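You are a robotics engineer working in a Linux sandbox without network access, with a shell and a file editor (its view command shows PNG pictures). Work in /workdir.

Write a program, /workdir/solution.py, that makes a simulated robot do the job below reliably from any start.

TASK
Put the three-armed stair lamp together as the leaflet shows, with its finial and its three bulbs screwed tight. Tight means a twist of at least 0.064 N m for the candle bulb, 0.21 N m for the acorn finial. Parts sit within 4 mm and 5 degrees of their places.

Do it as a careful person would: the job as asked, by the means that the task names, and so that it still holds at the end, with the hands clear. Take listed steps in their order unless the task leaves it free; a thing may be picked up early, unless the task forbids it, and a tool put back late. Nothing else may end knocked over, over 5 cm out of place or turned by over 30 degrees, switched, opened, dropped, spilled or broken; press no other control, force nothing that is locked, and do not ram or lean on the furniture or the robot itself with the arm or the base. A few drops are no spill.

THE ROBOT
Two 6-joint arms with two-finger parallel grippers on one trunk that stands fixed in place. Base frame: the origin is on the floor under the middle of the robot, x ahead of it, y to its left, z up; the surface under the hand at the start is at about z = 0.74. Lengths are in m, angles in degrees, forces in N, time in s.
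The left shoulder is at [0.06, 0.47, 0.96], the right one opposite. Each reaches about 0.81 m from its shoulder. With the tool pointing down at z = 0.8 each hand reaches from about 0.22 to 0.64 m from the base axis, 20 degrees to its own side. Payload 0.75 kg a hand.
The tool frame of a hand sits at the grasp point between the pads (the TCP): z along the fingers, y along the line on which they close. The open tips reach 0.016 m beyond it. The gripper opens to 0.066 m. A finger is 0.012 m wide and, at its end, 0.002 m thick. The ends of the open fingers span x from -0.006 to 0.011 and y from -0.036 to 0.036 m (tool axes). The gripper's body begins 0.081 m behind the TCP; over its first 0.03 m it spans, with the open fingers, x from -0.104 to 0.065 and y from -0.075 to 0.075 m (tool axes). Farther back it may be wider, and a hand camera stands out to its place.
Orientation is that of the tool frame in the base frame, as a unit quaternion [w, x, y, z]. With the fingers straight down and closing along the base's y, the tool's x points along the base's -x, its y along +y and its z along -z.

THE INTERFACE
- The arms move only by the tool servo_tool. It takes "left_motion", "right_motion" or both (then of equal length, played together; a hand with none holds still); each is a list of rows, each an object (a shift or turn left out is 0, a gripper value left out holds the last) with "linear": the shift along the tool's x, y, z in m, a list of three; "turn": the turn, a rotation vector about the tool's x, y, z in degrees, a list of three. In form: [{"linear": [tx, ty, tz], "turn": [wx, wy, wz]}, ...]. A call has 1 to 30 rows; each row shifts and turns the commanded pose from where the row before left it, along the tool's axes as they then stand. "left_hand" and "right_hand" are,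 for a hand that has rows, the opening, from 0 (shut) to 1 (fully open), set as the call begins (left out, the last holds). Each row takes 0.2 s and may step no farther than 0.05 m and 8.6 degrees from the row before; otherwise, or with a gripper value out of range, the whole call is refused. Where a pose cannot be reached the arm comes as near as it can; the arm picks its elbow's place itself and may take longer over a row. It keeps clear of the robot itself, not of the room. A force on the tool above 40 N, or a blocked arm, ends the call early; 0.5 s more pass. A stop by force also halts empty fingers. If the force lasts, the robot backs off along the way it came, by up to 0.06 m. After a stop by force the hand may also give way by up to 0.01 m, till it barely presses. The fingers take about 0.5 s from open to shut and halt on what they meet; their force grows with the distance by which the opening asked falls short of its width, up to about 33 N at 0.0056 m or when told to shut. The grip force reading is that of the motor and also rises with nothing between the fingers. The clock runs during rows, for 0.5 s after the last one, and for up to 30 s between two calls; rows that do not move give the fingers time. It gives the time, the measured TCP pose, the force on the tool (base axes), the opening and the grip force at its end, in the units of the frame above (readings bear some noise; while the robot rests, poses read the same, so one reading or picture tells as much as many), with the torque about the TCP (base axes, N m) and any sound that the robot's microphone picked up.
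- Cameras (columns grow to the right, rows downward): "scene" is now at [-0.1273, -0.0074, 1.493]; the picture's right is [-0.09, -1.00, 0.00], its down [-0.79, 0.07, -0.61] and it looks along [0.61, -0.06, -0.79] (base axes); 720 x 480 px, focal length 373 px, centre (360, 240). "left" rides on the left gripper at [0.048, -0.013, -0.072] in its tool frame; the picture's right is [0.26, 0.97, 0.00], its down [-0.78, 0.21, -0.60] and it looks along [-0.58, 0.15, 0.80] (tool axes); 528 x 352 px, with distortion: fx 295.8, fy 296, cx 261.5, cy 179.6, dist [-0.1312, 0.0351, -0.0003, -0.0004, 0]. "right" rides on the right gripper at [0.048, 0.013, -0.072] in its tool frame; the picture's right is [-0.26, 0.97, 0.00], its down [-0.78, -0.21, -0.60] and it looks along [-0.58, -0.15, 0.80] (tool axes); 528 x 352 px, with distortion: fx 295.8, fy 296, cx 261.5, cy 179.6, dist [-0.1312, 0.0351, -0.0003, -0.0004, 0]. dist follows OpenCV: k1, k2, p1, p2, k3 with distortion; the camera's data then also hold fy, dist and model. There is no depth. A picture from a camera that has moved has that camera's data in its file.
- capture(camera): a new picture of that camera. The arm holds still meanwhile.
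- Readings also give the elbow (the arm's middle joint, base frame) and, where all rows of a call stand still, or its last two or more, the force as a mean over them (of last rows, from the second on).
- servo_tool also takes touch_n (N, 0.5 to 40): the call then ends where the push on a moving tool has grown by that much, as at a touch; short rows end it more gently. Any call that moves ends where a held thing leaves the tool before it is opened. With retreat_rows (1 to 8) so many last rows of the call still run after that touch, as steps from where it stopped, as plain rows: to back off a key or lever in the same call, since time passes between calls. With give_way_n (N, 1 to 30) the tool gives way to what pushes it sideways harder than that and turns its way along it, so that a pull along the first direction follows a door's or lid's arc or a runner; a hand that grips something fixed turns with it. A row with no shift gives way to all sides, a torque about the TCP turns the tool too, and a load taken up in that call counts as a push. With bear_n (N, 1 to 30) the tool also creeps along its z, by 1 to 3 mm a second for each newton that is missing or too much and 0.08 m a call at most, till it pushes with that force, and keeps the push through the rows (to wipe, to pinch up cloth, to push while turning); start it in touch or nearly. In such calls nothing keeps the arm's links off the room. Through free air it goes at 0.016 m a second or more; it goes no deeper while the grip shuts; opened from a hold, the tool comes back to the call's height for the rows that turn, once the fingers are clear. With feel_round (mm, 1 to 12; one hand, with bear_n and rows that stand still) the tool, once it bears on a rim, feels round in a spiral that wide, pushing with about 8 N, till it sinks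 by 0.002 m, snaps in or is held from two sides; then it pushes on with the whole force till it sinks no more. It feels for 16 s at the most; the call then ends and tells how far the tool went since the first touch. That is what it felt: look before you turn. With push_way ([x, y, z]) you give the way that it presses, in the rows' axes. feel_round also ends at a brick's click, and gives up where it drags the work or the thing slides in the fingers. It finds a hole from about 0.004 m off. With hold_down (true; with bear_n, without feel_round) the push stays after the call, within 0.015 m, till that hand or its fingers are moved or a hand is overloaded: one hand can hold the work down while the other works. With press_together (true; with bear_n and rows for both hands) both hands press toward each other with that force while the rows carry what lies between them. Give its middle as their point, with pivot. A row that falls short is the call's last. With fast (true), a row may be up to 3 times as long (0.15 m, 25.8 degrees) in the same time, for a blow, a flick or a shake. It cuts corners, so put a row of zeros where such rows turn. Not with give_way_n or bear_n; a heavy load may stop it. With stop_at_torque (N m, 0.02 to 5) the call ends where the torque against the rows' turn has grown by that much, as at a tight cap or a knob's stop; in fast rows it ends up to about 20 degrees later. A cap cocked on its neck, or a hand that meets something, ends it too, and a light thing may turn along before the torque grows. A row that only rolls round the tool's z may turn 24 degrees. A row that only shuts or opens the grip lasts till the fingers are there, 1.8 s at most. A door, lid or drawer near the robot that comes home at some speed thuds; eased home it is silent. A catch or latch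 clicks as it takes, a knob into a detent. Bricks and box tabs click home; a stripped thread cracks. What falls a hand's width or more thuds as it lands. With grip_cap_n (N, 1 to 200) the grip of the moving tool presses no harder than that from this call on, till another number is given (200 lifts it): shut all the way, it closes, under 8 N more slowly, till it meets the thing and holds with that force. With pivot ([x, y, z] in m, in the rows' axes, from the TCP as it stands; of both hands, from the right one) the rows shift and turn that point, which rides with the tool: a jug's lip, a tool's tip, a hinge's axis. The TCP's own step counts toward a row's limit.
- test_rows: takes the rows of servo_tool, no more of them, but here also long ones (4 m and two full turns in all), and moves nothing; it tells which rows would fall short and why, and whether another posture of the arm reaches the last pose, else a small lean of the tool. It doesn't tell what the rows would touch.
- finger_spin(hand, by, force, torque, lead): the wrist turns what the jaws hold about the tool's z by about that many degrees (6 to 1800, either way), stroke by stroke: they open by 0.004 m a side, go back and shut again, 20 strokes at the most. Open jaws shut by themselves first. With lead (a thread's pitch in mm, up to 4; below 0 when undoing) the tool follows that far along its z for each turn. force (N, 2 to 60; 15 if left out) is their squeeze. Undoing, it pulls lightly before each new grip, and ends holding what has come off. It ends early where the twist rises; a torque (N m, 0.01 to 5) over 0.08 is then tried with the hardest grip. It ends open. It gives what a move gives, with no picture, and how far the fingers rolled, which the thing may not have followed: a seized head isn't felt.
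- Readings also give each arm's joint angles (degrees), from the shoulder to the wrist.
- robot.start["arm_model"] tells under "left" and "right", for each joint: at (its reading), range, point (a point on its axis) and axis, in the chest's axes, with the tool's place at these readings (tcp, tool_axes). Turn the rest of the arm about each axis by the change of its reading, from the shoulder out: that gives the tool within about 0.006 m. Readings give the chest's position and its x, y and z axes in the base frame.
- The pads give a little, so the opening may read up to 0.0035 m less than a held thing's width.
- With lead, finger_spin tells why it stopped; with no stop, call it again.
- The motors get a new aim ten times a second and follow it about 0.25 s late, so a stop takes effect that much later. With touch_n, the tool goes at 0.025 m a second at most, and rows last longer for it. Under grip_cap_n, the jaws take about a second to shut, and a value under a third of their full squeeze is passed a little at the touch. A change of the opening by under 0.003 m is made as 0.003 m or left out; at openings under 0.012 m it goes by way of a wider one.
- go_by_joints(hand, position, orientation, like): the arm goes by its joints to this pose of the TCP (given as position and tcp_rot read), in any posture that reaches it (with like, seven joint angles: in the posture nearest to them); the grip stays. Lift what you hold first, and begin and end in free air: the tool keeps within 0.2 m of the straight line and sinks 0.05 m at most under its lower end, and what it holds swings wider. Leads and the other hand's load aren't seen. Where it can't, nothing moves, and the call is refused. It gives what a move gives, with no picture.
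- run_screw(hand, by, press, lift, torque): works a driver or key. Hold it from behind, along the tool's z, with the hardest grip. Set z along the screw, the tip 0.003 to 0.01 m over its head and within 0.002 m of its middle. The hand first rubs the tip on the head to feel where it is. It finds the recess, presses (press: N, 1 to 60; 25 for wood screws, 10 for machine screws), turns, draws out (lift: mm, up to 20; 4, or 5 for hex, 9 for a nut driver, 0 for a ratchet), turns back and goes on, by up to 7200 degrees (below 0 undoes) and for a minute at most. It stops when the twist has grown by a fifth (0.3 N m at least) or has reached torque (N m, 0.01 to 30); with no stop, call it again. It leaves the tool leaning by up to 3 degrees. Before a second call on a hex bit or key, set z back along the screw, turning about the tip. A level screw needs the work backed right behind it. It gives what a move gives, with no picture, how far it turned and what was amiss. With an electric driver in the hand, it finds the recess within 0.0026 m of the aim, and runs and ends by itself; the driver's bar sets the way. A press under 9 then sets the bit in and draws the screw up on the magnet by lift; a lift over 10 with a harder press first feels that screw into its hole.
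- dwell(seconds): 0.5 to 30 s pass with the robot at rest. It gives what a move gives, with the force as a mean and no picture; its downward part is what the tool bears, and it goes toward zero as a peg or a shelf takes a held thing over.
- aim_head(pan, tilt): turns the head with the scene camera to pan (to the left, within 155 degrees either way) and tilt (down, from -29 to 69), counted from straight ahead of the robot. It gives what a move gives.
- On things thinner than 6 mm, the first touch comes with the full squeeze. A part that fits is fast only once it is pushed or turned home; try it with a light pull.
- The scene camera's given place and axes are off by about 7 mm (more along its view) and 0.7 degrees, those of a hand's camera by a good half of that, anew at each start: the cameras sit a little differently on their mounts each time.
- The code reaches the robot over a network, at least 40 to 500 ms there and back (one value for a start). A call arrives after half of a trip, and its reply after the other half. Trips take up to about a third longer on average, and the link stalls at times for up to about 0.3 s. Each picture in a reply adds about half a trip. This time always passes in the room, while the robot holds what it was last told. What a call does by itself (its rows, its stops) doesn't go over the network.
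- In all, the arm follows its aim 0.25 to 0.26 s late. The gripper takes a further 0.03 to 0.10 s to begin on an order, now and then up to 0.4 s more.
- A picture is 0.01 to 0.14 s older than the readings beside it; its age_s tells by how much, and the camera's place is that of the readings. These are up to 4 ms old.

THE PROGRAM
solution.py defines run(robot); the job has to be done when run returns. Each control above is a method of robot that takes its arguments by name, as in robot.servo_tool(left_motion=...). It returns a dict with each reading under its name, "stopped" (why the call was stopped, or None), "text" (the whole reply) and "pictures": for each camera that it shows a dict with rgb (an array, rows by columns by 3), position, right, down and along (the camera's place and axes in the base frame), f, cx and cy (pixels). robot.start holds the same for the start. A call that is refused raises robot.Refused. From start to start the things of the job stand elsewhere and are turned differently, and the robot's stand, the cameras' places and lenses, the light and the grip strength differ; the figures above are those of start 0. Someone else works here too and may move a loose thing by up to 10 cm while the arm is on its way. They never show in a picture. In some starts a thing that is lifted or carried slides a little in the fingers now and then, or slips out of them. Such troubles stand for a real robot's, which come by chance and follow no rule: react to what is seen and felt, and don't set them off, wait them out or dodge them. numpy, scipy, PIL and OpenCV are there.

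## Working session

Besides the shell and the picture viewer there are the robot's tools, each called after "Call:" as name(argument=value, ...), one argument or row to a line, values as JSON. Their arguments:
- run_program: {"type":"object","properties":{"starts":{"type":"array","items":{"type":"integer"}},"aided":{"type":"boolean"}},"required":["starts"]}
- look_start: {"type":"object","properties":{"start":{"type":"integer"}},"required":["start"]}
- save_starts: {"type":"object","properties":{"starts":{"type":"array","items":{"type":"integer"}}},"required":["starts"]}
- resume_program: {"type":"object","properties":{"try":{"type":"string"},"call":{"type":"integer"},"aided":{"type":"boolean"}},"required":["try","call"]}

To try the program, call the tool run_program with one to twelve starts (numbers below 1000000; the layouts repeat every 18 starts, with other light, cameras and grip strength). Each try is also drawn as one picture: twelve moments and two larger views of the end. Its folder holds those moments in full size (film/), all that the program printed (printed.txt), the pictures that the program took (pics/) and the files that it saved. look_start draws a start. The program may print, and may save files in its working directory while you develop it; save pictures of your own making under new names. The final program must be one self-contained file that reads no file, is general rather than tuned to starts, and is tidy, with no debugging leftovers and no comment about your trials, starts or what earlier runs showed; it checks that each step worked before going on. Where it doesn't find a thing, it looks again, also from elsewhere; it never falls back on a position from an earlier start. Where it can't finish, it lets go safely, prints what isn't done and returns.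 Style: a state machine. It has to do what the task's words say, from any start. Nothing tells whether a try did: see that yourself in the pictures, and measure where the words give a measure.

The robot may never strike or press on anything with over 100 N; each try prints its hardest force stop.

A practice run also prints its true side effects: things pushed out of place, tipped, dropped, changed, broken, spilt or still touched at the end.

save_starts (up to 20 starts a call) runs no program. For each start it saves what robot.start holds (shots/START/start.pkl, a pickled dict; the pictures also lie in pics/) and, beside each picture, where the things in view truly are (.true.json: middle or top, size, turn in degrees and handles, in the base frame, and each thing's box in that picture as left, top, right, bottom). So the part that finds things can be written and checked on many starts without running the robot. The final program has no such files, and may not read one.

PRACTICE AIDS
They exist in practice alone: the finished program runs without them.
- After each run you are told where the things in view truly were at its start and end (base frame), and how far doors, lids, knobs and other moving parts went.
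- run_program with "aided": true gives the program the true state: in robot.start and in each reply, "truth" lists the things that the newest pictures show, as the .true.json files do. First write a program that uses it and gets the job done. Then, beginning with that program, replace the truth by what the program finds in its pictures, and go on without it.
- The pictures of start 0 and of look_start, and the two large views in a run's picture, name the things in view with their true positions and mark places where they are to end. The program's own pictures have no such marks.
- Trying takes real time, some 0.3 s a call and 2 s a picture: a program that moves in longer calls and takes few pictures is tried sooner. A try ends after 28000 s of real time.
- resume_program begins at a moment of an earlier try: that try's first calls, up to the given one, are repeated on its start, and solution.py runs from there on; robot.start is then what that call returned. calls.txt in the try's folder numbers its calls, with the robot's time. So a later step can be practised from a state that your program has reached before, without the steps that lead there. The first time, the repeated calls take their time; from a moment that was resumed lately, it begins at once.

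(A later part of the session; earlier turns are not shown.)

Call:
run_program(
  starts=[184,186,189,191,192,193,194,195,196,197,198,199],
  aided=true,
)

```text
start 184: the program ran to its end; ended at 890 s after 529 calls; force stops 0; side effects: lamp column on the floor; picture: runs/044_start184/film.png
truly, at the start (base frame, m): lamp foot middle [0.502, 0.116, 0.834], turned -96.0 degrees; lamp arm middle [0.532, 0.587, 0.771], turned -83.0 degrees; fluted shade middle [0.532, -0.027, 0.78], turned 49.0 degrees; lamp arm middle [0.523, 0.428, 0.779], turned -98.0 degrees; fluted shade middle [0.329, -0.226, 0.78], turned -43.0 degrees; lamp arm middle [0.39, 0.543, 0.771], turned 48.0 degrees; fluted shade middle [0.604, -0.134, 0.78], turned 178.0 degrees; hub cover middle [0.327, 0.306, 0.754], turned -3.0 degrees; turned column middle [0.43, 0.259, 0.77], turned -61.0 degrees; candle bulb middle [0.369, -0.011, 0.753], turned -69.0 degrees; candle bulb middle [0.361, -0.097, 0.753], turned -87.0 degrees; candle bulb middle [0.456, -0.317, 0.753], turned 140.0 degrees; acorn finial middle [0.531, -0.173, 0.754], turned 4.0 degrees; bulb holder middle [0.44, -0.15, 0.75], turned -90.0 degrees; arm holder middle [0.47, 0.416, 0.757], turned -94.0 degrees; leaflet middle [0.704, 0.13, 0.873], turned -90.0 degrees
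truly, at the end (base frame, m): lamp foot middle [0.382, 0.125, 0.834], turned -79.0 degrees; lamp arm middle [0.359, 0.055, 0.823], turned -109.0 degrees; fluted shade middle [0.532, -0.027, 0.78], turned 49.0 degrees; lamp arm middle [0.455, 0.138, 0.823], turned 11.0 degrees; fluted shade middle [0.329, -0.226, 0.78], turned -43.0 degrees; lamp arm middle [0.334, 0.18, 0.823], turned 131.0 degrees; fluted shade middle [0.604, -0.134, 0.78], turned 178.0 degrees; hub cover middle [0.383, 0.124, 0.842], turned 17.0 degrees; candle bulb middle [0.44, -0.219, 0.781], turned -84.0 degrees; candle bulb middle [0.361, -0.097, 0.753], turned -87.0 degrees; candle bulb middle [0.456, -0.317, 0.753], turned 140.0 degrees; acorn finial middle [0.531, -0.173, 0.754], turned 4.0 degrees; arm holder middle [0.47, 0.415, 0.757], turned -94.0 degrees; bulb holder middle [0.44, -0.15, 0.75], turned -90.0 degrees
belief shifted before column
Setback: the column does not seem to sit in its place.
Setback: the column is nowhere to be seen.
Setback: the column is nowhere to be seen.
Not done: shade, shade, shade, bulb, bulb, bulb, column, finial.

start 186: the program ran to its end; ended at 1918 s after 1044 calls; force stops 0; side effects: none; picture: runs/044_start186/film.png
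truly, at the start (base frame, m): lamp foot middle [0.492, -0.005, 0.834], turned -99.0 degrees; lamp arm middle [0.416, 0.457, 0.759], turned -101.0 degrees; fluted shade middle [0.58, -0.196, 0.78], turned 145.0 degrees; lamp arm middle [0.585, 0.418, 0.771], turned 168.0 degrees; fluted shade middle [0.339, -0.21, 0.78], turned -61.0 degrees; lamp arm middle [0.514, 0.215, 0.785], turned 2.0 degrees; fluted shade middle [0.478, -0.452, 0.78], turned -169.0 degrees; hub cover middle [0.365, 0.249, 0.754], turned -149.0 degrees; turned column middle [0.307, 0.388, 0.77], turned 160.0 degrees; candle bulb middle [0.323, -0.365, 0.753], turned 103.0 degrees; candle bulb middle [0.534, -0.321, 0.753], turned -10.0 degrees; candle bulb middle [0.334, -0.037, 0.753], turned -89.0 degrees; acorn finial middle [0.331, 0.1, 0.754], turned 144.0 degrees; bulb holder middle [0.44, -0.25, 0.75], turned -90.0 degrees; arm holder middle [0.506, 0.295, 0.757], turned -88.0 degrees; leaflet middle [0.693, 0.131, 0.873], turned -89.0 degrees
truly, at the end (base frame, m): lamp foot middle [0.335, 0.094, 0.834], turned -105.0 degrees; lamp arm middle [0.406, 0.076, 0.824], turned -14.0 degrees; fluted shade middle [0.258, 0.018, 0.865], turned -173.0 degrees; lamp arm middle [0.317, 0.166, 0.824], turned 103.0 degrees; fluted shade middle [0.44, 0.068, 0.865], turned 148.0 degrees; lamp arm middle [0.282, 0.042, 0.824], turned -135.0 degrees; fluted shade middle [0.311, 0.201, 0.865], turned 53.0 degrees; hub cover middle [0.335, 0.094, 0.842], turned 140.0 degrees; turned column middle [0.335, 0.094, 0.886], turned 126.0 degrees; candle bulb middle [0.44, 0.068, 0.879], turned -142.0 degrees; candle bulb middle [0.257, 0.018, 0.879], turned -24.0 degrees; candle bulb middle [0.309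, 0.201, 0.879], turned 36.0 degrees; acorn finial middle [0.335, 0.094, 0.935], turned -32.0 degrees; bulb holder middle [0.44, -0.25, 0.75], turned -90.0 degrees; arm holder middle [0.506, 0.295, 0.757], turned -88.0 degrees
Setback: the cover does not seem to sit in its place.
belief shifted before shade
The lamp is together.

start 189: the program ran to its end; ended at 1670 s after 1057 calls; force stops 0; side effects: none; picture: runs/044_start189/film.png
truly, at the start (base frame, m): lamp foot middle [0.498, 0.066, 0.834], turned -100.0 degrees; lamp arm middle [0.444, 0.505, 0.771], turned 42.0 degrees; fluted shade middle [0.526, -0.126, 0.78], turned 11.0 degrees; lamp arm middle [0.47, 0.339, 0.785], turned -16.0 degrees; fluted shade middle [0.422, -0.416, 0.78], turned -81.0 degrees; lamp arm middle [0.448, 0.262, 0.785], turned -16.0 degrees; fluted shade middle [0.691, -0.336, 0.78], turned -44.0 degrees; hub cover middle [0.33, 0.017, 0.754], turned -82.0 degrees; turned column middle [0.608, 0.377, 0.77], turned -19.0 degrees; candle bulb middle [0.631, -0.231, 0.753], turned -69.0 degrees; candle bulb middle [0.376, -0.093, 0.753], turned 72.0 degrees; candle bulb middle [0.522, -0.332, 0.753], turned 49.0 degrees; acorn finial middle [0.314, -0.211, 0.754], turned 9.0 degrees; bulb holder middle [0.44, -0.25, 0.75], turned -90.0 degrees; arm holder middle [0.465, 0.34, 0.757], turned -106.0 degrees; leaflet middle [0.704, 0.03, 0.873], turned -90.0 degrees
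truly, at the end (base frame, m): lamp foot middle [0.351, 0.093, 0.834], turned -107.0 degrees; lamp arm middle [0.335, 0.165, 0.824], turned 102.0 degrees; fluted shade middle [0.269, 0.019, 0.865], turned 46.0 degrees; lamp arm middle [0.297, 0.043, 0.824], turned -138.0 degrees; fluted shade middle [0.456, 0.063, 0.865], turned 143.0 degrees; lamp arm middle [0.422, 0.073, 0.824], turned -15.0 degrees; fluted shade middle [0.328, 0.2, 0.865], turned 132.0 degrees; hub cover middle [0.351, 0.093, 0.842], turned -145.0 degrees; turned column middle [0.351, 0.093, 0.886], turned -53.0 degrees; candle bulb middle [0.27, 0.019, 0.879], turned -91.0 degrees; candle bulb middle [0.456, 0.063, 0.879], turned -64.0 degrees; candle bulb middle [0.328, 0.2, 0.879], turned -160.0 degrees; acorn finial middle [0.351, 0.093, 0.935], turned -153.0 degrees; arm holder middle [0.464, 0.34, 0.757], turned -106.0 degrees; bulb holder middle [0.44, -0.25, 0.75], turned -90.0 degrees
Setback: the left hand was stopped: stopped in row 7 (left hand): the held thing left the tool; the commanded pose is now the measured one.
Setback: the left hand was stopped: stopped in row 6 (left hand): the held thing left the tool; the commanded pose is now the measured one.
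belief shifted before bulb
The lamp is together.

start 191: the program ran to its end; ended at 2024 s after 1168 calls; force stops 1, the hardest at 40 N; side effects: none; picture: runs/044_start191/film.png
truly, at the start (base frame, m): lamp foot middle [0.413, 0.089, 0.834], turned 88.0 degrees; lamp arm middle [0.495, 0.467, 0.763], turned -72.0 degrees; fluted shade middle [0.358, -0.08, 0.78], turned 3.0 degrees; lamp arm middle [0.507, 0.318, 0.785], turned -1.0 degrees; fluted shade middle [0.554, -0.215, 0.78], turned 153.0 degrees; lamp arm middle [0.505, 0.238, 0.785], turned -1.0 degrees; fluted shade middle [0.348, -0.42, 0.78], turned 53.0 degrees; hub cover middle [0.353, 0.274, 0.754], turned -93.0 degrees; turned column middle [0.294, 0.093, 0.77], turned -70.0 degrees; candle bulb middle [0.484, -0.02, 0.753], turned -102.0 degrees; candle bulb middle [0.457, -0.069, 0.753], turned 138.0 degrees; candle bulb middle [0.735, -0.26, 0.753], turned 132.0 degrees; acorn finial middle [0.355, -0.202, 0.754], turned 28.0 degrees; bulb holder middle [0.44, -0.25, 0.75], turned -90.0 degrees; arm holder middle [0.501, 0.318, 0.757], turned -91.0 degrees; leaflet middle [0.688, 0.058, 0.873], turned -90.0 degrees
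truly, at the end (base frame, m): lamp foot middle [0.336, 0.12, 0.834], turned 79.0 degrees; lamp arm middle [0.359, 0.05, 0.824], turned -72.0 degrees; fluted shade middle [0.408, 0.202, 0.865], turned 36.0 degrees; lamp arm middle [0.385, 0.176, 0.824], turned 48.0 degrees; fluted shade middle [0.23, 0.144, 0.865], turned -99.0 degrees; lamp arm middle [0.263, 0.136, 0.824], turned 168.0 degrees; fluted shade middle [0.369, 0.016, 0.865], turned 160.0 degrees; hub cover middle [0.336, 0.121, 0.842], turned -80.0 degrees; turned column middle [0.336, 0.121, 0.886], turned -171.0 degrees; candle bulb middle [0.37, 0.017, 0.879], turned 65.0 degrees; candle bulb middle [0.408, 0.202, 0.879], turned 7.0 degrees; candle bulb middle [0.229, 0.143, 0.879], turned -162.0 degrees; acorn finial middle [0.336, 0.12, 0.935], turned -91.0 degrees; arm holder middle [0.501, 0.318, 0.757], turned -91.0 degrees; bulb holder middle [0.44, -0.25, 0.75], turned -90.0 degrees
belief shifted before finial
Setback: the left hand was stopped: stopped in row 4 (left hand): the force on the tool passed its limit at 40 N (the readings are from after the stop); the commanded pose is now the measured one.
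Setback: the shade does not seem to sit in its place.
The lamp is together.

start 192: the program ran to its end; ended at 897 s after 518 calls; force stops 0; side effects: none; picture: runs/044_start192/film.png
truly, at the start (base frame, m): lamp foot middle [0.413, 0.08, 0.834], turned 115.0 degrees; lamp arm middle [0.428, 0.544, 0.771], turned -140.0 degrees; fluted shade middle [0.259, -0.119, 0.78], turned -97.0 degrees; lamp arm middle [0.437, 0.368, 0.785], turned -6.0 degrees; fluted shade middle [0.583, -0.216, 0.78], turned -152.0 degrees; lamp arm middle [0.538, 0.481, 0.771], turned -85.0 degrees; fluted shade middle [0.288, -0.267, 0.78], turned 153.0 degrees; hub cover middle [0.286, 0.348, 0.754], turned -104.0 degrees; turned column middle [0.278, 0.246, 0.77], turned 36.0 degrees; candle bulb middle [0.51, -0.362, 0.753], turned -180.0 degrees; candle bulb middle [0.264, -0.004, 0.753], turned 108.0 degrees; candle bulb middle [0.487, -0.231, 0.753], turned 167.0 degrees; acorn finial middle [0.352, -0.362, 0.754], turned -91.0 degrees; bulb holder middle [0.39, -0.2, 0.75], turned -90.0 degrees; leaflet middle [0.641, 0.078, 0.873], turned -92.0 degrees; arm holder middle [0.431, 0.369, 0.757], turned -96.0 degrees
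truly, at the end (base frame, m): lamp foot middle [0.347, 0.148, 0.834], turned 118.0 degrees; lamp arm middle [0.41, 0.109, 0.823], turned -32.0 degrees; fluted shade middle [0.438, -0.426, 0.78], turned -96.0 degrees; lamp arm middle [0.282, 0.113, 0.823], turned -152.0 degrees; fluted shade middle [0.583, -0.216, 0.78], turned -152.0 degrees; lamp arm middle [0.35, 0.222, 0.823], turned 88.0 degrees; fluted shade middle [0.288, -0.267, 0.78], turned 153.0 degrees; hub cover middle [0.348, 0.149, 0.842], turned 176.0 degrees; turned column middle [0.348, 0.149, 0.886], turned 98.0 degrees; candle bulb middle [0.51, -0.362, 0.753], turned -180.0 degrees; candle bulb middle [0.389, -0.27, 0.781], turned 45.0 degrees; candle bulb middle [0.487, -0.231, 0.753], turned 167.0 degrees; acorn finial middle [0.235, 0.181, 0.754], turned -115.0 degrees; arm holder middle [0.431, 0.369, 0.757], turned -96.0 degrees; bulb holder middle [0.389, -0.201, 0.75], turned -91.0 degrees
belief shifted before finial
Setback: there is no way to move the finial.
Setback: there is no way to move the finial.
Setback: there is no way to move the finial.
Setback: there is no way to move the finial.
Setback: there is no way to move the finial.
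Setback: there is no way to move the finial.
Setback: there is no way to move the finial.
Setback: there is no way to move the finial.
Setback: there is no way to move the finial.
Setback: there is no way to move the finial.
Setback: there is no way to move the finial.
Setback: there is no way to move the finial.
Setback: there is no way to move the finial.
Setback: there is no way to move the finial.
Not done: shade, shade, shade, bulb, bulb, bulb, finial.

start 193: the program ran to its end; ended at 1902 s after 1089 calls; force stops 0; side effects: none; picture: runs/044_start193/film.png
truly, at the start (base frame, m): lamp foot middle [0.487, 0.113, 0.834], turned -99.0 degrees; lamp arm middle [0.561, 0.499, 0.779], turned -92.0 degrees; fluted shade middle [0.335, 0.03, 0.78], turned -22.0 degrees; lamp arm middle [0.352, 0.285, 0.771], turned -129.0 degrees; fluted shade middle [0.329, -0.257, 0.78], turned 63.0 degrees; lamp arm middle [0.521, 0.279, 0.779], turned 4.0 degrees; fluted shade middle [0.555, -0.056, 0.78], turned -90.0 degrees; hub cover middle [0.311, 0.136, 0.754], turned -87.0 degrees; turned column middle [0.35, 0.422, 0.77], turned 72.0 degrees; candle bulb middle [0.465, -0.038, 0.753], turned 172.0 degrees; candle bulb middle [0.343, -0.072, 0.753], turned -15.0 degrees; candle bulb middle [0.343, -0.155, 0.753], turned -65.0 degrees; acorn finial middle [0.456, -0.387, 0.754], turned -22.0 degrees; bulb holder middle [0.44, -0.2, 0.75], turned -90.0 degrees
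truly, at the end (base frame, m): lamp foot middle [0.34, 0.096, 0.834], turned -91.0 degrees; lamp arm middle [0.302, 0.033, 0.824], turned -121.0 degrees; fluted shade middle [0.288, 0.191, 0.865], turned -113.0 degrees; lamp arm middle [0.304, 0.16, 0.824], turned 119.0 degrees; fluted shade middle [0.449, 0.093, 0.865], turned -88.0 degrees; lamp arm middle [0.414, 0.093, 0.824], turned -3.0 degrees; fluted shade middle [0.284, 0.003, 0.865], turned -132.0 degrees; hub cover middle [0.34, 0.096, 0.842], turned -101.0 degrees; turned column middle [0.339, 0.096, 0.886], turned 20.0 degrees; candle bulb middle [0.287, 0.191, 0.879], turned -124.0 degrees; candle bulb middle [0.284, 0.002, 0.879], turned -21.0 degrees; candle bulb middle [0.449, 0.092, 0.879], turned -120.0 degrees; acorn finial middle [0.34, 0.096, 0.935], turned 177.0 degrees; arm holder middle [0.503, 0.386, 0.757], turned -83.0 degrees; bulb holder middle [0.44, -0.2, 0.75], turned -90.0 degrees
belief shifted before shade
Setback: the arm is not where it was.
The lamp is together.

start 194: the program ran to its end; ended at 1559 s after 962 calls; force stops 0; side effects: none; picture: runs/044_start194/film.png
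truly, at the start (base frame, m): lamp foot middle [0.476, -0.004, 0.834], turned 156.0 degrees; lamp arm middle [0.522, 0.422, 0.771], turned 166.0 degrees; fluted shade middle [0.524, -0.15, 0.78], turned -123.0 degrees; lamp arm middle [0.514, 0.291, 0.785], turned -3.0 degrees; fluted shade middle [0.523, -0.308, 0.78], turned -3.0 degrees; lamp arm middle [0.519, 0.201, 0.765], turned 133.0 degrees; fluted shade middle [0.346, -0.181, 0.78], turned -178.0 degrees; hub cover middle [0.348, 0.252, 0.754], turned 81.0 degrees; turned column middle [0.329, 0.427, 0.77], turned 95.0 degrees; candle bulb middle [0.72, -0.294, 0.753], turned -75.0 degrees; candle bulb middle [0.315, 0.061, 0.753], turned -146.0 degrees; candle bulb middle [0.333, -0.331, 0.753], turned 114.0 degrees; acorn finial middle [0.585, -0.228, 0.754], turned -31.0 degrees; bulb holder middle [0.44, -0.25, 0.75], turned -90.0 degrees; arm holder middle [0.509, 0.291, 0.757], turned -93.0 degrees; leaflet middle [0.701, 0.022, 0.873], turned -90.0 degrees
truly, at the end (base frame, m): lamp foot middle [0.342, 0.06, 0.834], turned 146.0 degrees; lamp arm middle [0.311, 0.127, 0.824], turned 114.0 degrees; fluted shade middle [0.281, -0.029, 0.865], turned -83.0 degrees; lamp arm middle [0.3, -0.001, 0.824], turned -125.0 degrees; fluted shade middle [0.451, 0.052, 0.865], turned 158.0 degrees; lamp arm middle [0.416, 0.054, 0.824], turned -5.0 degrees; fluted shade middle [0.297, 0.159, 0.865], turned 41.0 degrees; hub cover middle [0.343, 0.06, 0.842], turned 105.0 degrees; turned column middle [0.343, 0.06, 0.886], turned 46.0 degrees; candle bulb middle [0.28, -0.029, 0.879], turned 91.0 degrees; candle bulb middle [0.451, 0.051, 0.879], turned 62.0 degrees; candle bulb middle [0.297, 0.159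, 0.879], turned -161.0 degrees; acorn finial middle [0.342, 0.06, 0.935], turned -141.0 degrees; bulb holder middle [0.44, -0.25, 0.75], turned -90.0 degrees; arm holder middle [0.509, 0.291, 0.757], turned -93.0 degrees
belief shifted before bulb
The lamp is together.

start 195: the program ran to its end; ended at 1896 s after 1143 calls; force stops 0; side effects: none; picture: runs/044_start195/film.png
truly, at the start (base frame, m): lamp foot middle [0.446, 0.074, 0.834], turned 4.0 degrees; lamp arm middle [0.316, 0.454, 0.771], turned -10.0 degrees; fluted shade middle [0.308, -0.09, 0.78], turned 114.0 degrees; lamp arm middle [0.45, 0.342, 0.785], turned 0.0 degrees; fluted shade middle [0.267, -0.307, 0.78], turned -42.0 degrees; lamp arm middle [0.453, 0.17, 0.759], turned 174.0 degrees; fluted shade middle [0.623, -0.351, 0.78], turned 56.0 degrees; hub cover middle [0.268, 0.2, 0.754], turned -171.0 degrees; turned column middle [0.456, 0.567, 0.77], turned 90.0 degrees; candle bulb middle [0.45, -0.046, 0.753], turned -109.0 degrees; candle bulb middle [0.579, -0.201, 0.753], turned -20.0 degrees; candle bulb middle [0.41, -0.374, 0.753], turned -109.0 degrees; acorn finial middle [0.382, -0.046, 0.754], turned -99.0 degrees; bulb holder middle [0.39, -0.2, 0.75], turned -90.0 degrees; arm holder middle [0.444, 0.342, 0.757], turned -90.0 degrees; leaflet middle [0.654, 0.08, 0.873], turned -90.0 degrees
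truly, at the end (base frame, m): lamp foot middle [0.331, 0.093, 0.834], turned -5.0 degrees; lamp arm middle [0.264, 0.063, 0.824], turned -156.0 degrees; fluted shade middle [0.34, 0.202, 0.865], turned 2.0 degrees; lamp arm middle [0.337, 0.167, 0.824], turned 85.0 degrees; fluted shade middle [0.421, 0.03, 0.865], turned 177.0 degrees; lamp arm middle [0.391, 0.05, 0.824], turned -36.0 degrees; fluted shade middle [0.233, 0.048, 0.865], turned 5.0 degrees; hub cover middle [0.331, 0.093, 0.842], turned -132.0 degrees; turned column middle [0.331, 0.093, 0.886], turned 18.0 degrees; candle bulb middle [0.34, 0.202, 0.879], turned 99.0 degrees; candle bulb middle [0.232, 0.048, 0.879], turned -47.0 degrees; candle bulb middle [0.42, 0.03, 0.879], turned -55.0 degrees; acorn finial middle [0.331, 0.093, 0.935], turned 147.0 degrees; arm holder middle [0.444, 0.342, 0.757], turned -90.0 degrees; bulb holder middle [0.39, -0.2, 0.75], turned -90.0 degrees
belief shifted before finial
Setback: the foot is not where it was.
Setback: the foot is not where it was.
Setback: the finial does not seem to sit in its place.
The lamp is together.

start 196: the program ran to its end; ended at 2254 s after 1288 calls; force stops 0; side effects: none; picture: runs/044_start196/film.png
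truly, at the start (base frame, m): lamp foot middle [0.47, 0.019, 0.834], turned -4.0 degrees; lamp arm middle [0.487, 0.461, 0.771], turned 104.0 degrees; fluted shade middle [0.349, -0.119, 0.78], turned -75.0 degrees; lamp arm middle [0.533, 0.263, 0.779], turned 64.0 degrees; fluted shade middle [0.584, -0.273, 0.78], turned -172.0 degrees; lamp arm middle [0.363, 0.443, 0.771], turned 21.0 degrees; fluted shade middle [0.383, -0.4, 0.78], turned -89.0 degrees; hub cover middle [0.335, 0.265, 0.754], turned -157.0 degrees; turned column middle [0.299, 0.102, 0.77], turned 32.0 degrees; candle bulb middle [0.648, -0.394, 0.753], turned 136.0 degrees; candle bulb middle [0.549, -0.156, 0.753], turned -31.0 degrees; candle bulb middle [0.31, -0.277, 0.753], turned 93.0 degrees; acorn finial middle [0.333, 0.0, 0.754], turned 106.0 degrees; bulb holder middle [0.44, -0.25, 0.75], turned -90.0 degrees; arm holder middle [0.489, 0.3, 0.757], turned -90.0 degrees
truly, at the end (base frame, m): lamp foot middle [0.353, 0.127, 0.834], turned -2.0 degrees; lamp arm middle [0.415, 0.087, 0.824], turned -33.0 degrees; fluted shade middle [0.359, 0.235, 0.865], turned 85.0 degrees; lamp arm middle [0.288, 0.091, 0.824], turned -151.0 degrees; fluted shade middle [0.444, 0.068, 0.865], turned -39.0 degrees; lamp arm middle [0.357, 0.201, 0.824], turned 87.0 degrees; fluted shade middle [0.258, 0.073, 0.865], turned 118.0 degrees; hub cover middle [0.353, 0.127, 0.842], turned -54.0 degrees; turned column middle [0.353, 0.126, 0.886], turned -72.0 degrees; candle bulb middle [0.359, 0.236, 0.879], turned 39.0 degrees; candle bulb middle [0.257, 0.074, 0.879], turned -175.0 degrees; candle bulb middle [0.444, 0.067, 0.879], turned -87.0 degrees; acorn finial middle [0.353, 0.127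, 0.935], turned 41.0 degrees; arm holder middle [0.489, 0.3, 0.757], turned -90.0 degrees; bulb holder middle [0.44, -0.25, 0.75], turned -90.0 degrees
Setback: the left arm did not get where it was sent: stopped (left hand): the held thing left the tool; the commanded pose is now the measured one.
belief shifted before cover
Setback: the cover does not find its way in.
Setback: the cover does not find its way in.
Setback: the left hand was stopped: stopped in row 5 (left hand): the held thing left the tool; the commanded pose is now the measured one.
Setback: the column does not seem to sit in its place.
The lamp is together.

start 197: the program ran to its end; ended at 1716 s after 1069 calls; force stops 0; side effects: none; picture: runs/044_start197/film.png
truly, at the start (base frame, m): lamp foot middle [0.381, -0.095, 0.834], turned -90.0 degrees; lamp arm middle [0.493, 0.416, 0.771], turned -13.0 degrees; fluted shade middle [0.507, -0.127, 0.78], turned -63.0 degrees; lamp arm middle [0.49, 0.043, 0.771], turned -171.0 degrees; fluted shade middle [0.709, -0.311, 0.78], turned -50.0 degrees; lamp arm middle [0.481, 0.188, 0.785], turned -1.0 degrees; fluted shade middle [0.558, -0.33, 0.78], turned 129.0 degrees; hub cover middle [0.33, 0.073, 0.754], turned 82.0 degrees; turned column middle [0.33, 0.163, 0.77], turned 176.0 degrees; candle bulb middle [0.329, -0.298, 0.753], turned -87.0 degrees; candle bulb middle [0.6, -0.428, 0.753], turned 126.0 degrees; candle bulb middle [0.368, -0.409, 0.753], turned 139.0 degrees; acorn finial middle [0.325, -0.207, 0.754], turned -93.0 degrees; bulb holder middle [0.44, -0.3, 0.75], turned -90.0 degrees; arm holder middle [0.477, 0.268, 0.757], turned -91.0 degrees
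truly, at the end (base frame, m): lamp foot middle [0.326, 0.062, 0.834], turned -82.0 degrees; lamp arm middle [0.4, 0.072, 0.824], turned 7.0 degrees; fluted shade middle [0.284, -0.038, 0.865], turned -44.0 degrees; lamp arm middle [0.281, 0.121, 0.824], turned 128.0 degrees; fluted shade middle [0.435, 0.076, 0.865], turned -16.0 degrees; lamp arm middle [0.298, -0.006, 0.824], turned -113.0 degrees; fluted shade middle [0.26, 0.15, 0.865], turned 59.0 degrees; hub cover middle [0.326, 0.062, 0.842], turned 133.0 degrees; turned column middle [0.327, 0.062, 0.886], turned 167.0 degrees; candle bulb middle [0.26, 0.149, 0.879], turned -118.0 degrees; candle bulb middle [0.284, -0.038, 0.879], turned -52.0 degrees; candle bulb middle [0.435, 0.076, 0.879], turned -74.0 degrees; acorn finial middle [0.326, 0.062, 0.935], turned -162.0 degrees; bulb holder middle [0.44, -0.3, 0.75], turned -90.0 degrees; arm holder middle [0.477, 0.268, 0.757], turned -91.0 degrees
Setback: the left hand was stopped: stopped in row 5 (left hand): the held thing left the tool; the commanded pose is now the measured one.
belief shifted before column
The lamp is together.

start 198: the program ran to its end; ended at 1763 s after 1060 calls; force stops 0; side effects: none; picture: runs/044_start198/film.png
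truly, at the start (base frame, m): lamp foot middle [0.487, 0.046, 0.834], turned 165.0 degrees; lamp arm middle [0.449, 0.46, 0.771], turned -177.0 degrees; fluted shade middle [0.613, -0.27, 0.78], turned 29.0 degrees; lamp arm middle [0.494, 0.286, 0.785], turned 1.0 degrees; fluted shade middle [0.708, -0.379, 0.78], turned -138.0 degrees; lamp arm middle [0.606, 0.316, 0.771], turned 85.0 degrees; fluted shade middle [0.451, -0.441, 0.78], turned 42.0 degrees; hub cover middle [0.334, 0.236, 0.754], turned -26.0 degrees; turned column middle [0.288, 0.383, 0.77], turned -8.0 degrees; candle bulb middle [0.349, 0.032, 0.753], turned -142.0 degrees; candle bulb middle [0.326, -0.117, 0.753], turned -102.0 degrees; candle bulb middle [0.331, -0.273, 0.753], turned -106.0 degrees; acorn finial middle [0.316, -0.209, 0.754], turned -31.0 degrees; arm holder middle [0.489, 0.286, 0.757], turned -89.0 degrees; bulb holder middle [0.44, -0.25, 0.75], turned -90.0 degrees; leaflet middle [0.704, 0.03, 0.873], turned -90.0 degrees
truly, at the end (base frame, m): lamp foot middle [0.35, 0.08, 0.834], turned 175.0 degrees; lamp arm middle [0.342, 0.007, 0.824], turned -97.0 degrees; fluted shade middle [0.259, 0.142, 0.865], turned -9.0 degrees; lamp arm middle [0.418, 0.11, 0.824], turned 23.0 degrees; fluted shade middle [0.338, -0.028, 0.865], turned -23.0 degrees; lamp arm middle [0.289, 0.122, 0.824], turned 147.0 degrees; fluted shade middle [0.45, 0.124, 0.865], turned -23.0 degrees; hub cover middle [0.35, 0.081, 0.842], turned -89.0 degrees; turned column middle [0.35, 0.08, 0.886], turned -28.0 degrees; candle bulb middle [0.259, 0.141, 0.879], turned -141.0 degrees; candle bulb middle [0.338, -0.028, 0.879], turned -67.0 degrees; candle bulb middle [0.45, 0.124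, 0.879], turned -104.0 degrees; acorn finial middle [0.35, 0.08, 0.935], turned -163.0 degrees; arm holder middle [0.489, 0.285, 0.757], turned -89.0 degrees; bulb holder middle [0.44, -0.25, 0.75], turned -90.0 degrees
belief shifted before shade
Setback: the right hand has run into something.
The lamp is together.

start 199: the program did not end by itself; ended at 732 s after 494 calls; force stops 0; side effects: lamp finial on the floor; picture: runs/044_start199/film.png
truly, at the start (base frame, m): lamp foot middle [0.422, 0.01, 0.834], turned -83.0 degrees; lamp arm middle [0.49, 0.486, 0.771], turned -86.0 degrees; fluted shade middle [0.323, -0.254, 0.78], turned 109.0 degrees; lamp arm middle [0.608, 0.325, 0.771], turned -104.0 degrees; fluted shade middle [0.424, -0.478, 0.78], turned -167.0 degrees; lamp arm middle [0.342, 0.342, 0.771], turned -9.0 degrees; fluted shade middle [0.646, -0.287, 0.78], turned 163.0 degrees; hub cover middle [0.331, 0.211, 0.754], turned 173.0 degrees; turned column middle [0.385, 0.465, 0.77], turned 95.0 degrees; candle bulb middle [0.341, -0.346, 0.753], turned -113.0 degrees; candle bulb middle [0.506, -0.178, 0.753], turned -121.0 degrees; candle bulb middle [0.324, -0.134, 0.753], turned -10.0 degrees; acorn finial middle [0.544, 0.053, 0.754], turned 158.0 degrees; arm holder middle [0.462, 0.297, 0.757], turned -89.0 degrees; bulb holder middle [0.44, -0.25, 0.75], turned -90.0 degrees; leaflet middle [0.704, 0.03, 0.873], turned -90.0 degrees
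truly, at the end (base frame, m): lamp foot middle [0.332, 0.043, 0.834], turned -88.0 degrees; lamp arm middle [0.406, 0.045, 0.823], turned 2.0 degrees; fluted shade middle [0.323, -0.254, 0.78], turned 109.0 degrees; lamp arm middle [0.292, 0.105, 0.823], turned 122.0 degrees; fluted shade middle [0.424, -0.478, 0.78], turned -167.0 degrees; lamp arm middle [0.297, -0.023, 0.823], turned -118.0 degrees; fluted shade middle [0.646, -0.287, 0.78], turned 163.0 degrees; hub cover middle [0.332, 0.043, 0.842], turned 100.0 degrees; turned column middle [0.332, 0.042, 0.886], turned 35.0 degrees; candle bulb middle [0.341, -0.346, 0.753], turned -113.0 degrees; candle bulb middle [0.506, -0.178, 0.753], turned -121.0 degrees; candle bulb middle [0.324, -0.134, 0.753], turned -10.0 degrees; arm holder middle [0.462, 0.297, 0.757], turned -89.0 degrees; bulb holder middle [0.44, -0.25, 0.75], turned -90.0 degrees
belief shifted before finial
Setback: the finial is nowhere to be seen.
```

```bash
cd /workdir; ls runs/044_start199 | grep -v ckpt; tail -5 runs/044_start199/printed.txt | cut -c1-300; tail -3 runs/044_start199/calls.txt; for r in 184 192 199; do echo == $r; c=$(python3 dev/lg.py 044_start$r 0 2000 2>/dev/null | grep "belief shifted" | cut -d' ' -f1); python3 dev/lg.py 044_start$r $c $((c+48)) -f 2>/dev/null | grep -vE "STATE|fit (shade|bulb|leaflet|arm holder)" | cut -c1-130 | head -48; done
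```

```text
calls.txt
film
film.png
pics
printed.txt
solution.py
belief shifted before finial
Setback: the finial is nowhere to be seen.
492 730.2 s go_by_joints
493 731.5 s aim_head
494 731.6 s capture
== 184
335   fit foot#3 s0.88 n76 [ 0.   0.   0.   1.8  0.6 -0.1] sig [0.1 0.1 0.1 0.4 0.3 0.6]
335   fit column#14 s0.90 n44 [ 0.2 -0.3  0.  -0.2  0.  -0.2] sig [ 0.4  0.4 20.2  0.5  0.4  0.7]
335   fit finial#15 s0.80 n37 [-0.  -0.1 -0.  -0.4  0.2 -0.5] sig [7.6 1.2 2.6 0.6 0.4 0.8]
335   fit arm#8 s0.75 n47 [-0.   0.1  0.   0.1  0.1 -0. ] sig [0.1 0.2 0.1 0.4 0.3 0.6]
335   fit arm#7 s0.78 n50 [-0.   0.1 -0.  -0.  -0.  -0.1] sig [0.3 0.4 0.2 0.5 0.4 0.7]
335   fit cover#10 s0.92 n34 [ 0.   0.2 -0.   0.1  0.   0.1] sig [ 0.5  0.5 20.3  0.6  0.5  0.9]
335 TROUBLE made: belief shifted -8.48 [-5.96 19.01  0.  ]
335 take column 14 left pitch 0.0 yaw 300.0 cost 0.03 [ 10.85   8.06 141.94   2.09  29.44 -31.55]
340   fit column#14 s0.89 n140 [ 0.1  0.1  0.   0.1 -0.1  0.4] sig [ 0.4  0.4 20.2  0.4  0.4  0.4]
340 revise column 0.94 0.95 1.0
342   fit column#14 s0.81 n172 [-0.1 -0.1 -0.  -0.1 -0.   0.4] sig [ 0.3  0.3 20.2  0.4  0.3  0.4]
343 settled [ 0.08  0.09  0.04 -0.53  0.51  0.66]
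344 grip 25.5 27.0
346   fit column#14 s0.74 n152 [-0.3 -0.1 -0.  -0.   0.   0.5] sig [ 1.7  1.7 20.3  0.7  0.7  0.5]
346 in hand [-0.32 -0.12  0.03 -0.11  0.14  0.98] sag [-0.25  0.64  0.49 -0.32 -0.2   0.39]
346 put column on foot [383.13 139.41 855.4 ] cost 0.02 [45.2  23.45 87.42  1.83 69.05 34.86]
350   fit foot#3 s0.59 n153 [ -0.   -0.   -0.    6.  -19.1  -0.2] sig [0.1 0.1 0.1 0.3 0.4 0.5]
350   fit arm#7 s0.03 n64 [-0.  -0.   0.1  0.2  0.1  0.1] sig [0.3 0.3 0.2 0.4 0.4 0.6]
350   fit arm#8 s0.30 n70 [ 0.  -0.   0.1 -0.1  0.1 -0.1] sig [0.1 0.1 0.1 0.4 0.4 0.5]
350   fit cover#10 s0.26 n145 [ 0.1  0.1  0.  -0.2  0.  -0.1] sig [0.5 0.5 0.5 0.6 0.6 0.7]
350   fit column#14 s0.74 n153 [-0.   0.1 -0.  -0.2  0.   0.2] sig [ 0.6  1.1 20.3  0.4  0.3  0.4]
350   seen [-0.83 -1.41 96.95] virtual [-1.01 -1.74 97.55] tilt [ 0.02  0.06 -0.17] F [0.71 0.17 1.6 ] e 0.4
352   fit foot#3 s0.60 n146 [ -0.   -0.   -0.1   5.7 -19.1  -0. ] sig [0.1 0.1 0.1 0.3 0.3 0.4]
352   fit arm#7 s0.05 n62 [ 0.   0.  -0.1 -0.2 -0.1 -0.1] sig [0.3 0.3 0.2 0.4 0.4 0.5]
352   fit arm#8 s0.32 n73 [ 0.1 -0.  -0.1  0.   0.2 -0.1] sig [0.1 0.1 0.1 0.3 0.3 0.4]
352   fit cover#10 s0.21 n148 [-0.1  0.2 -0.   0.5  0.5 -0.1] sig [0.5 0.5 0.5 0.6 0.6 0.6]
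352   fit column#14 s0.72 n152 [-0.1  0.  -0.  -0.1  0.   0.1] sig [ 0.4  0.7 20.3  0.3  0.2  0.3]
352   seen [ 1.45  0.85 83.54] virtual [ 1.5   0.81 83.5 ] tilt [ 0.14  0.09 -0.14] F [-0.11 -0.3   0.8 ] e 0.2
355   hover [-0.19  0.19 75.08] virtual [-0.12  0.16 75.08] tilt [ 0.12  0.12 -0.25] F [ 0.49 -0.22  2.1 ] e 0.5
356   pressed [ 0.07  0.06 68.46] virtual [ 0.06 -0.04 68.69] tilt [ 0.13  0.09 -0.27] F [-0.04 -0.9  -0.  ] e 0.3
357   fit foot#3 s0.53 n148 [ -0.   -0.   -0.    6.  -19.1  -0.1] sig [0.1 0.1 0.1 0.3 0.3 0.4]
357   fit arm#7 s0.04 n80 [-0. -0.  0.  0.  0.  0.] sig [0.3 0.3 0.2 0.4 0.4 0.5]
357   fit arm#8 s0.26 n92 [ 0.  -0.  -0.1 -0.1  0.  -0. ] sig [0.1 0.1 0.1 0.3 0.3 0.4]
357   fit cover#10 s0.24 n158 [ 0.1 -0.  -0.   0.2 -0.1 -0.4] sig [0.5 0.5 0.5 0.6 0.6 0.6]
357   fit column#14 s0.75 n153 [-0.1 -0.2 -0.  -0.1 -0.   0.2] sig [ 0.8  2.  20.3  0.7  0.3  0.3]
357   seen [ 0.29 -0.1  68.46] virtual [ 0.13 -0.13 68.91] tilt [-0.05  0.07 -0.3 ] F [-0.04 -0.9  -0.  ] e 0.3
358   pressed [ 0.24 -0.03 62.66] virtual [ 0.07 -0.02 61.45] tilt [-0.04  0.11 -0.26] F [-0.22 -0.49  0.8 ] e 0.2
359   pressed [ 0.2   0.13 56.65] virtual [ 0.06 -0.01 55.64] tilt [-0.08  0.07 -0.29] F [ 0.16 -0.91  0.6 ] e 0.3
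360   pressed [ 0.4  -0.07 50.24] virtual [ 0.06 -0.01 49.63] tilt [-0.09  0.1  -0.29] F [ 0.  -0.   1.1] e 0.3
361   pressed [-0.26 -0.54 36.88] virtual [ 0.05 -0.   36.22] tilt [-0.09  0.08 -0.38] F [0.5  0.08 0.3 ] e 0.2
362   pressed [-2.37 -2.27 23.54] virtual [ 0.03  0.   22.86] tilt [-0.06  0.2  -0.64] F [0.42 0.48 1.6 ] e 0.4
363   pressed [-3.81 -4.68 12.2 ] virtual [0.02 0.01 9.52] tilt [-0.02  0.1  -0.78] F [ 0.47 -0.72  2.1 ] e 0.6
364   pressed [-3.84 -4.52  7.09] virtual [0.01 0.   5.19] tilt [ 0.14  0.07 -0.73] F [-0.18 -1.89  1.4 ] e 0.7
365   pressed [-4.64 -4.38  2.17] virtual [0.   0.01 0.08] tilt [-0.02  0.13 -0.76] F [ 0.05 -1.3   2.1 ] e 0.6
366   pressed [-4.39 -4.41  1.39] virtual [-0.  0. -3.] tilt [-0.03  0.09 -0.76] F [ 0.1  -0.11  9.4 ] e 2.5
367   fit foot#3 s0.56 n157 [ -0.   -0.    0.    6.1 -19.    0.2] sig [0.1 0.1 0.1 0.3 0.3 0.4]
367   fit arm#8 s0.13 n232 [ 0.1 -0.  -0.1 -0.4 -0.  -0.1] sig [0.1 0.1 0.1 0.3 0.3 0.4]
367   fit arm#7 s0.05 n215 [ 0.   0.1 -0.2 -0.  -0.4 -0.2] sig [0.3 0.3 0.2 0.4 0.4 0.5]
== 192
412   fit foot#3 s0.87 n86 [ 0.   0.   0.   1.2  0.  -0.1] sig [0.1 0.1 0.1 0.4 0.3 0.5]
412   fit finial#15 s0.87 n57 [ 0.1 -0.   0.1 -0.1 -0.2 -0.1] sig [0.7 8.  0.4 0.5 0.3 0.7]
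412   fit arm#9 s0.73 n65 [-0.1  0.2  0.1  0.6  0.   0.2] sig [0.2 0.2 0.1 0.4 0.3 0.6]
412   fit arm#7 s0.82 n63 [-0.   0.1  0.  -0.1 -0.1 -0.2] sig [0.1 0.1 0.1 0.4 0.3 0.5]
412   fit arm#8 s0.77 n57 [-0.  -0.  -0.   0.2 -0.1  0.1] sig [0.2 0.3 0.2 0.4 0.3 0.5]
412   fit cover#10 s0.90 n49 [ 0.   0.1 -0.   0.1  0.3  0.1] sig [0.3 0.3 0.5 0.5 0.4 0.6]
412   fit column#14 s0.77 n38 [ 0.1 -0.4  0.  -1.  -0.6 -0.9] sig [ 0.6  0.7 20.3  0.9  0.5  0.8]
412 TROUBLE made: belief shifted -10.76 [-19.05  -2.95   0.  ]
412 take finial 15 right pitch 75.0 yaw 0.0 cost 0.62 [ 10.82  20.29 131.93  32.14  29.3   76.5 ]
417   fit finial#15 s0.85 n132 [-0.1  0.   0.6 -1.  -0.7  1. ] sig [0.7 8.  0.5 1.3 0.8 0.8]
417 revise finial 0.98 0.98 1.0
419   fit finial#15 s0.86 n149 [-1.3  0.   0.  -0.3 -0.2  1.5] sig [0.6 8.  0.4 0.7 0.4 0.7]
423 settled [-0.13 -0.04 -0.91 -0.39 -0.97  0.69]
424 grip 28.2 28.6
426   fit finial#15 s0.68 n162 [ 0.  -0.   0.3  0.  -0.7  0.7] sig [1.3 8.3 2.1 0.2 0.5 0.7]
426 in hand [ 0.62  0.22 -0.34 -1.15  0.2   0.42] sag [-0.3   1.06  0.32 -0.03 -0.1  -0.44]
426 put finial on foot [322.67 147.52 915.34] cost 2.94 [ 81.99  55.04  54.05 -83.34  62.66 106.36]
431   fit finial#15 s0.67 n165 [-0.6 -0.5 -0.   0.5  0.2  0.4] sig [0.7 1.2 8.3 0.5 0.2 0.3]
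431   seen [-4.73 -1.18 35.91] virtual [-4.76 -2.4  34.95] tilt [-0.58  0.68  0.59] F [ 3.21 -4.25 -0.4 ] e 1.1
433   fit column#14 s0.38 n74 [ 0.2 -0.6  0.  -0.4  0.5 -0.3] sig [0.6 0.5 0.6 1.3 1.1 1.4]
433   fit finial#15 s0.66 n168 [-0.1 -0.2 -0.   0.2  0.1  0.1] sig [0.5 0.9 8.3 0.5 0.2 0.2]
433   seen [-2.27  0.28 21.81] virtual [-2.39 -0.42 21.58] tilt [-0.13  0.36  0.32] F [ 0.36 -1.43 -0.6 ] e 0.5
439   hover [ 0.19  0.14 15.42] virtual [ 0.19  0.15 15.42] tilt [-0.62  0.53 -0.44] F [-2.03  3.7  -0.9 ] e 0.5
440   pressed [-0.55 -0.1  10.32] virtual [0.01 0.01 8.71] tilt [-0.23  0.36 -0.52] F [ 0.35 -1.57  0.2 ] e 0.2
441   fit column#14 s0.41 n86 [-0.2  0.2 -0.1  0.6 -0.5  0.1] sig [0.6 0.5 0.5 1.3 1.  1.4]
441   fit finial#15 s0.73 n157 [ 0.1  0.4 -0.  -0.1 -0.  -0. ] sig [0.9 2.  8.3 0.5 0.3 0.3]
441   seen [-0.76  0.43 10.66] virtual [-0.16 -0.08  8.51] tilt [-0.02  0.71 -0.47] F [ 0.35 -1.57  0.2 ] e 0.2
442   borne [-2.84 -0.61  9.86] virtual [ 0.31 -0.87  4.39] tilt [ 0.25 -0.03  0.24] F [-3.55  5.96 -2.5 ] e 0.9
443   fit column#14 s0.44 n81 [-0.4  0.  -0.1  1.3 -0.4 -0.3] sig [0.5 0.5 0.5 1.3 1.  1.3]
443   fit finial#15 s0.72 n159 [-0.   0.1  0.  -0.  -0.  -0.1] sig [1.  2.1 8.3 0.5 0.3 0.3]
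443   seen [-2.81 -0.1  10.33] virtual [ 0.23 -0.93  4.26] tilt [0.35 0.19 0.31] F [-3.55  5.96 -2.5 ] e 0.9
444   pressed [-3.5  -0.62  7.43] virtual [-0.04  0.09  5.07] tilt [0.36 0.21 0.88] F [-2.98  6.22 -2.5 ] e 0.9
445   fit column#14 s0.44 n86 [-0.2  0.1 -0.   0.4 -0.4 -0.9] sig [0.5 0.5 0.5 1.3 1.  1.3]
445   fit finial#15 s0.75 n157 [ 0.   0.2  0.  -0.  -0.1 -0.1] sig [0.6 1.3 8.3 0.4 0.2 0.2]
445   seen [-3.04  0.01  7.86] virtual [-0.08  0.04  4.96] tilt [0.45 0.33 0.88] F [-2.98  6.22 -2.5 ] e 0.9
450   fit column#14 s0.39 n64 [ 0.3 -0.6 -0.  -0.1 -0.5 -0.7] sig [0.5 0.5 0.5 1.3 1.1 1.4]
450   fit finial#15 s0.34 n146 [ 1.9  1.2  0.1 -9.9  5.7 10.1] sig [1.6 1.7 8.4 1.7 1.6 1.8]
450 released False [-3.87  0.05  9.64] 0.63 []
451   fit arm#8 s0.15 n42 [ 0.   0.1 -0.1 -0.1 -0.1 -0.1] sig [0.2 0.3 0.2 0.4 0.3 0.5]
451   fit arm#7 s0.51 n39 [-0.1 -0.1  0.3 -0.5  0.6 -0.1] sig [0.1 0.1 0.1 0.4 0.3 0.5]
459   fit foot#3 s0.24 n124 [ 0.   0.  -0.  -0.9  0.3 -0.1] sig [0.2 0.2 0.2 1.3 1.3 0.9]
459   fit arm#9 s0.21 n136 [-0.1 -0.2 -0.3  0.2 -0.7  0.3] sig [0.2 0.2 0.2 0.7 0.6 0.7]
459   fit arm#7 s0.33 n242 [-0.4 -0.2  0.6  0.6  1.   0. ] sig [0.2 0.1 0.2 0.5 0.5 0.6]
459   fit arm#8 s0.09 n136 [ 0.   0.  -0.2 -0.5 -0.3 -0. ] sig [0.2 0.3 0.2 0.7 0.5 0.8]
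459   fit cover#10 s0.39 n104 [-0.3 -0.   0.   0.  -1.2  0.9] sig [0.3 0.3 0.5 0.7 0.6 0.7]
459   fit column#14 s0.17 n63 [-0.2  0.1  0.   0.8  1.1 -0.1] sig [0.5 0.5 0.5 0.8 0.7 0.8]
459   fit finial#15 s0.51 n58 [2.  2.5 0.  1.3 8.2 2.1] sig [1.6 1.7 8.4 2.  1.7 2. ]
== 199
```

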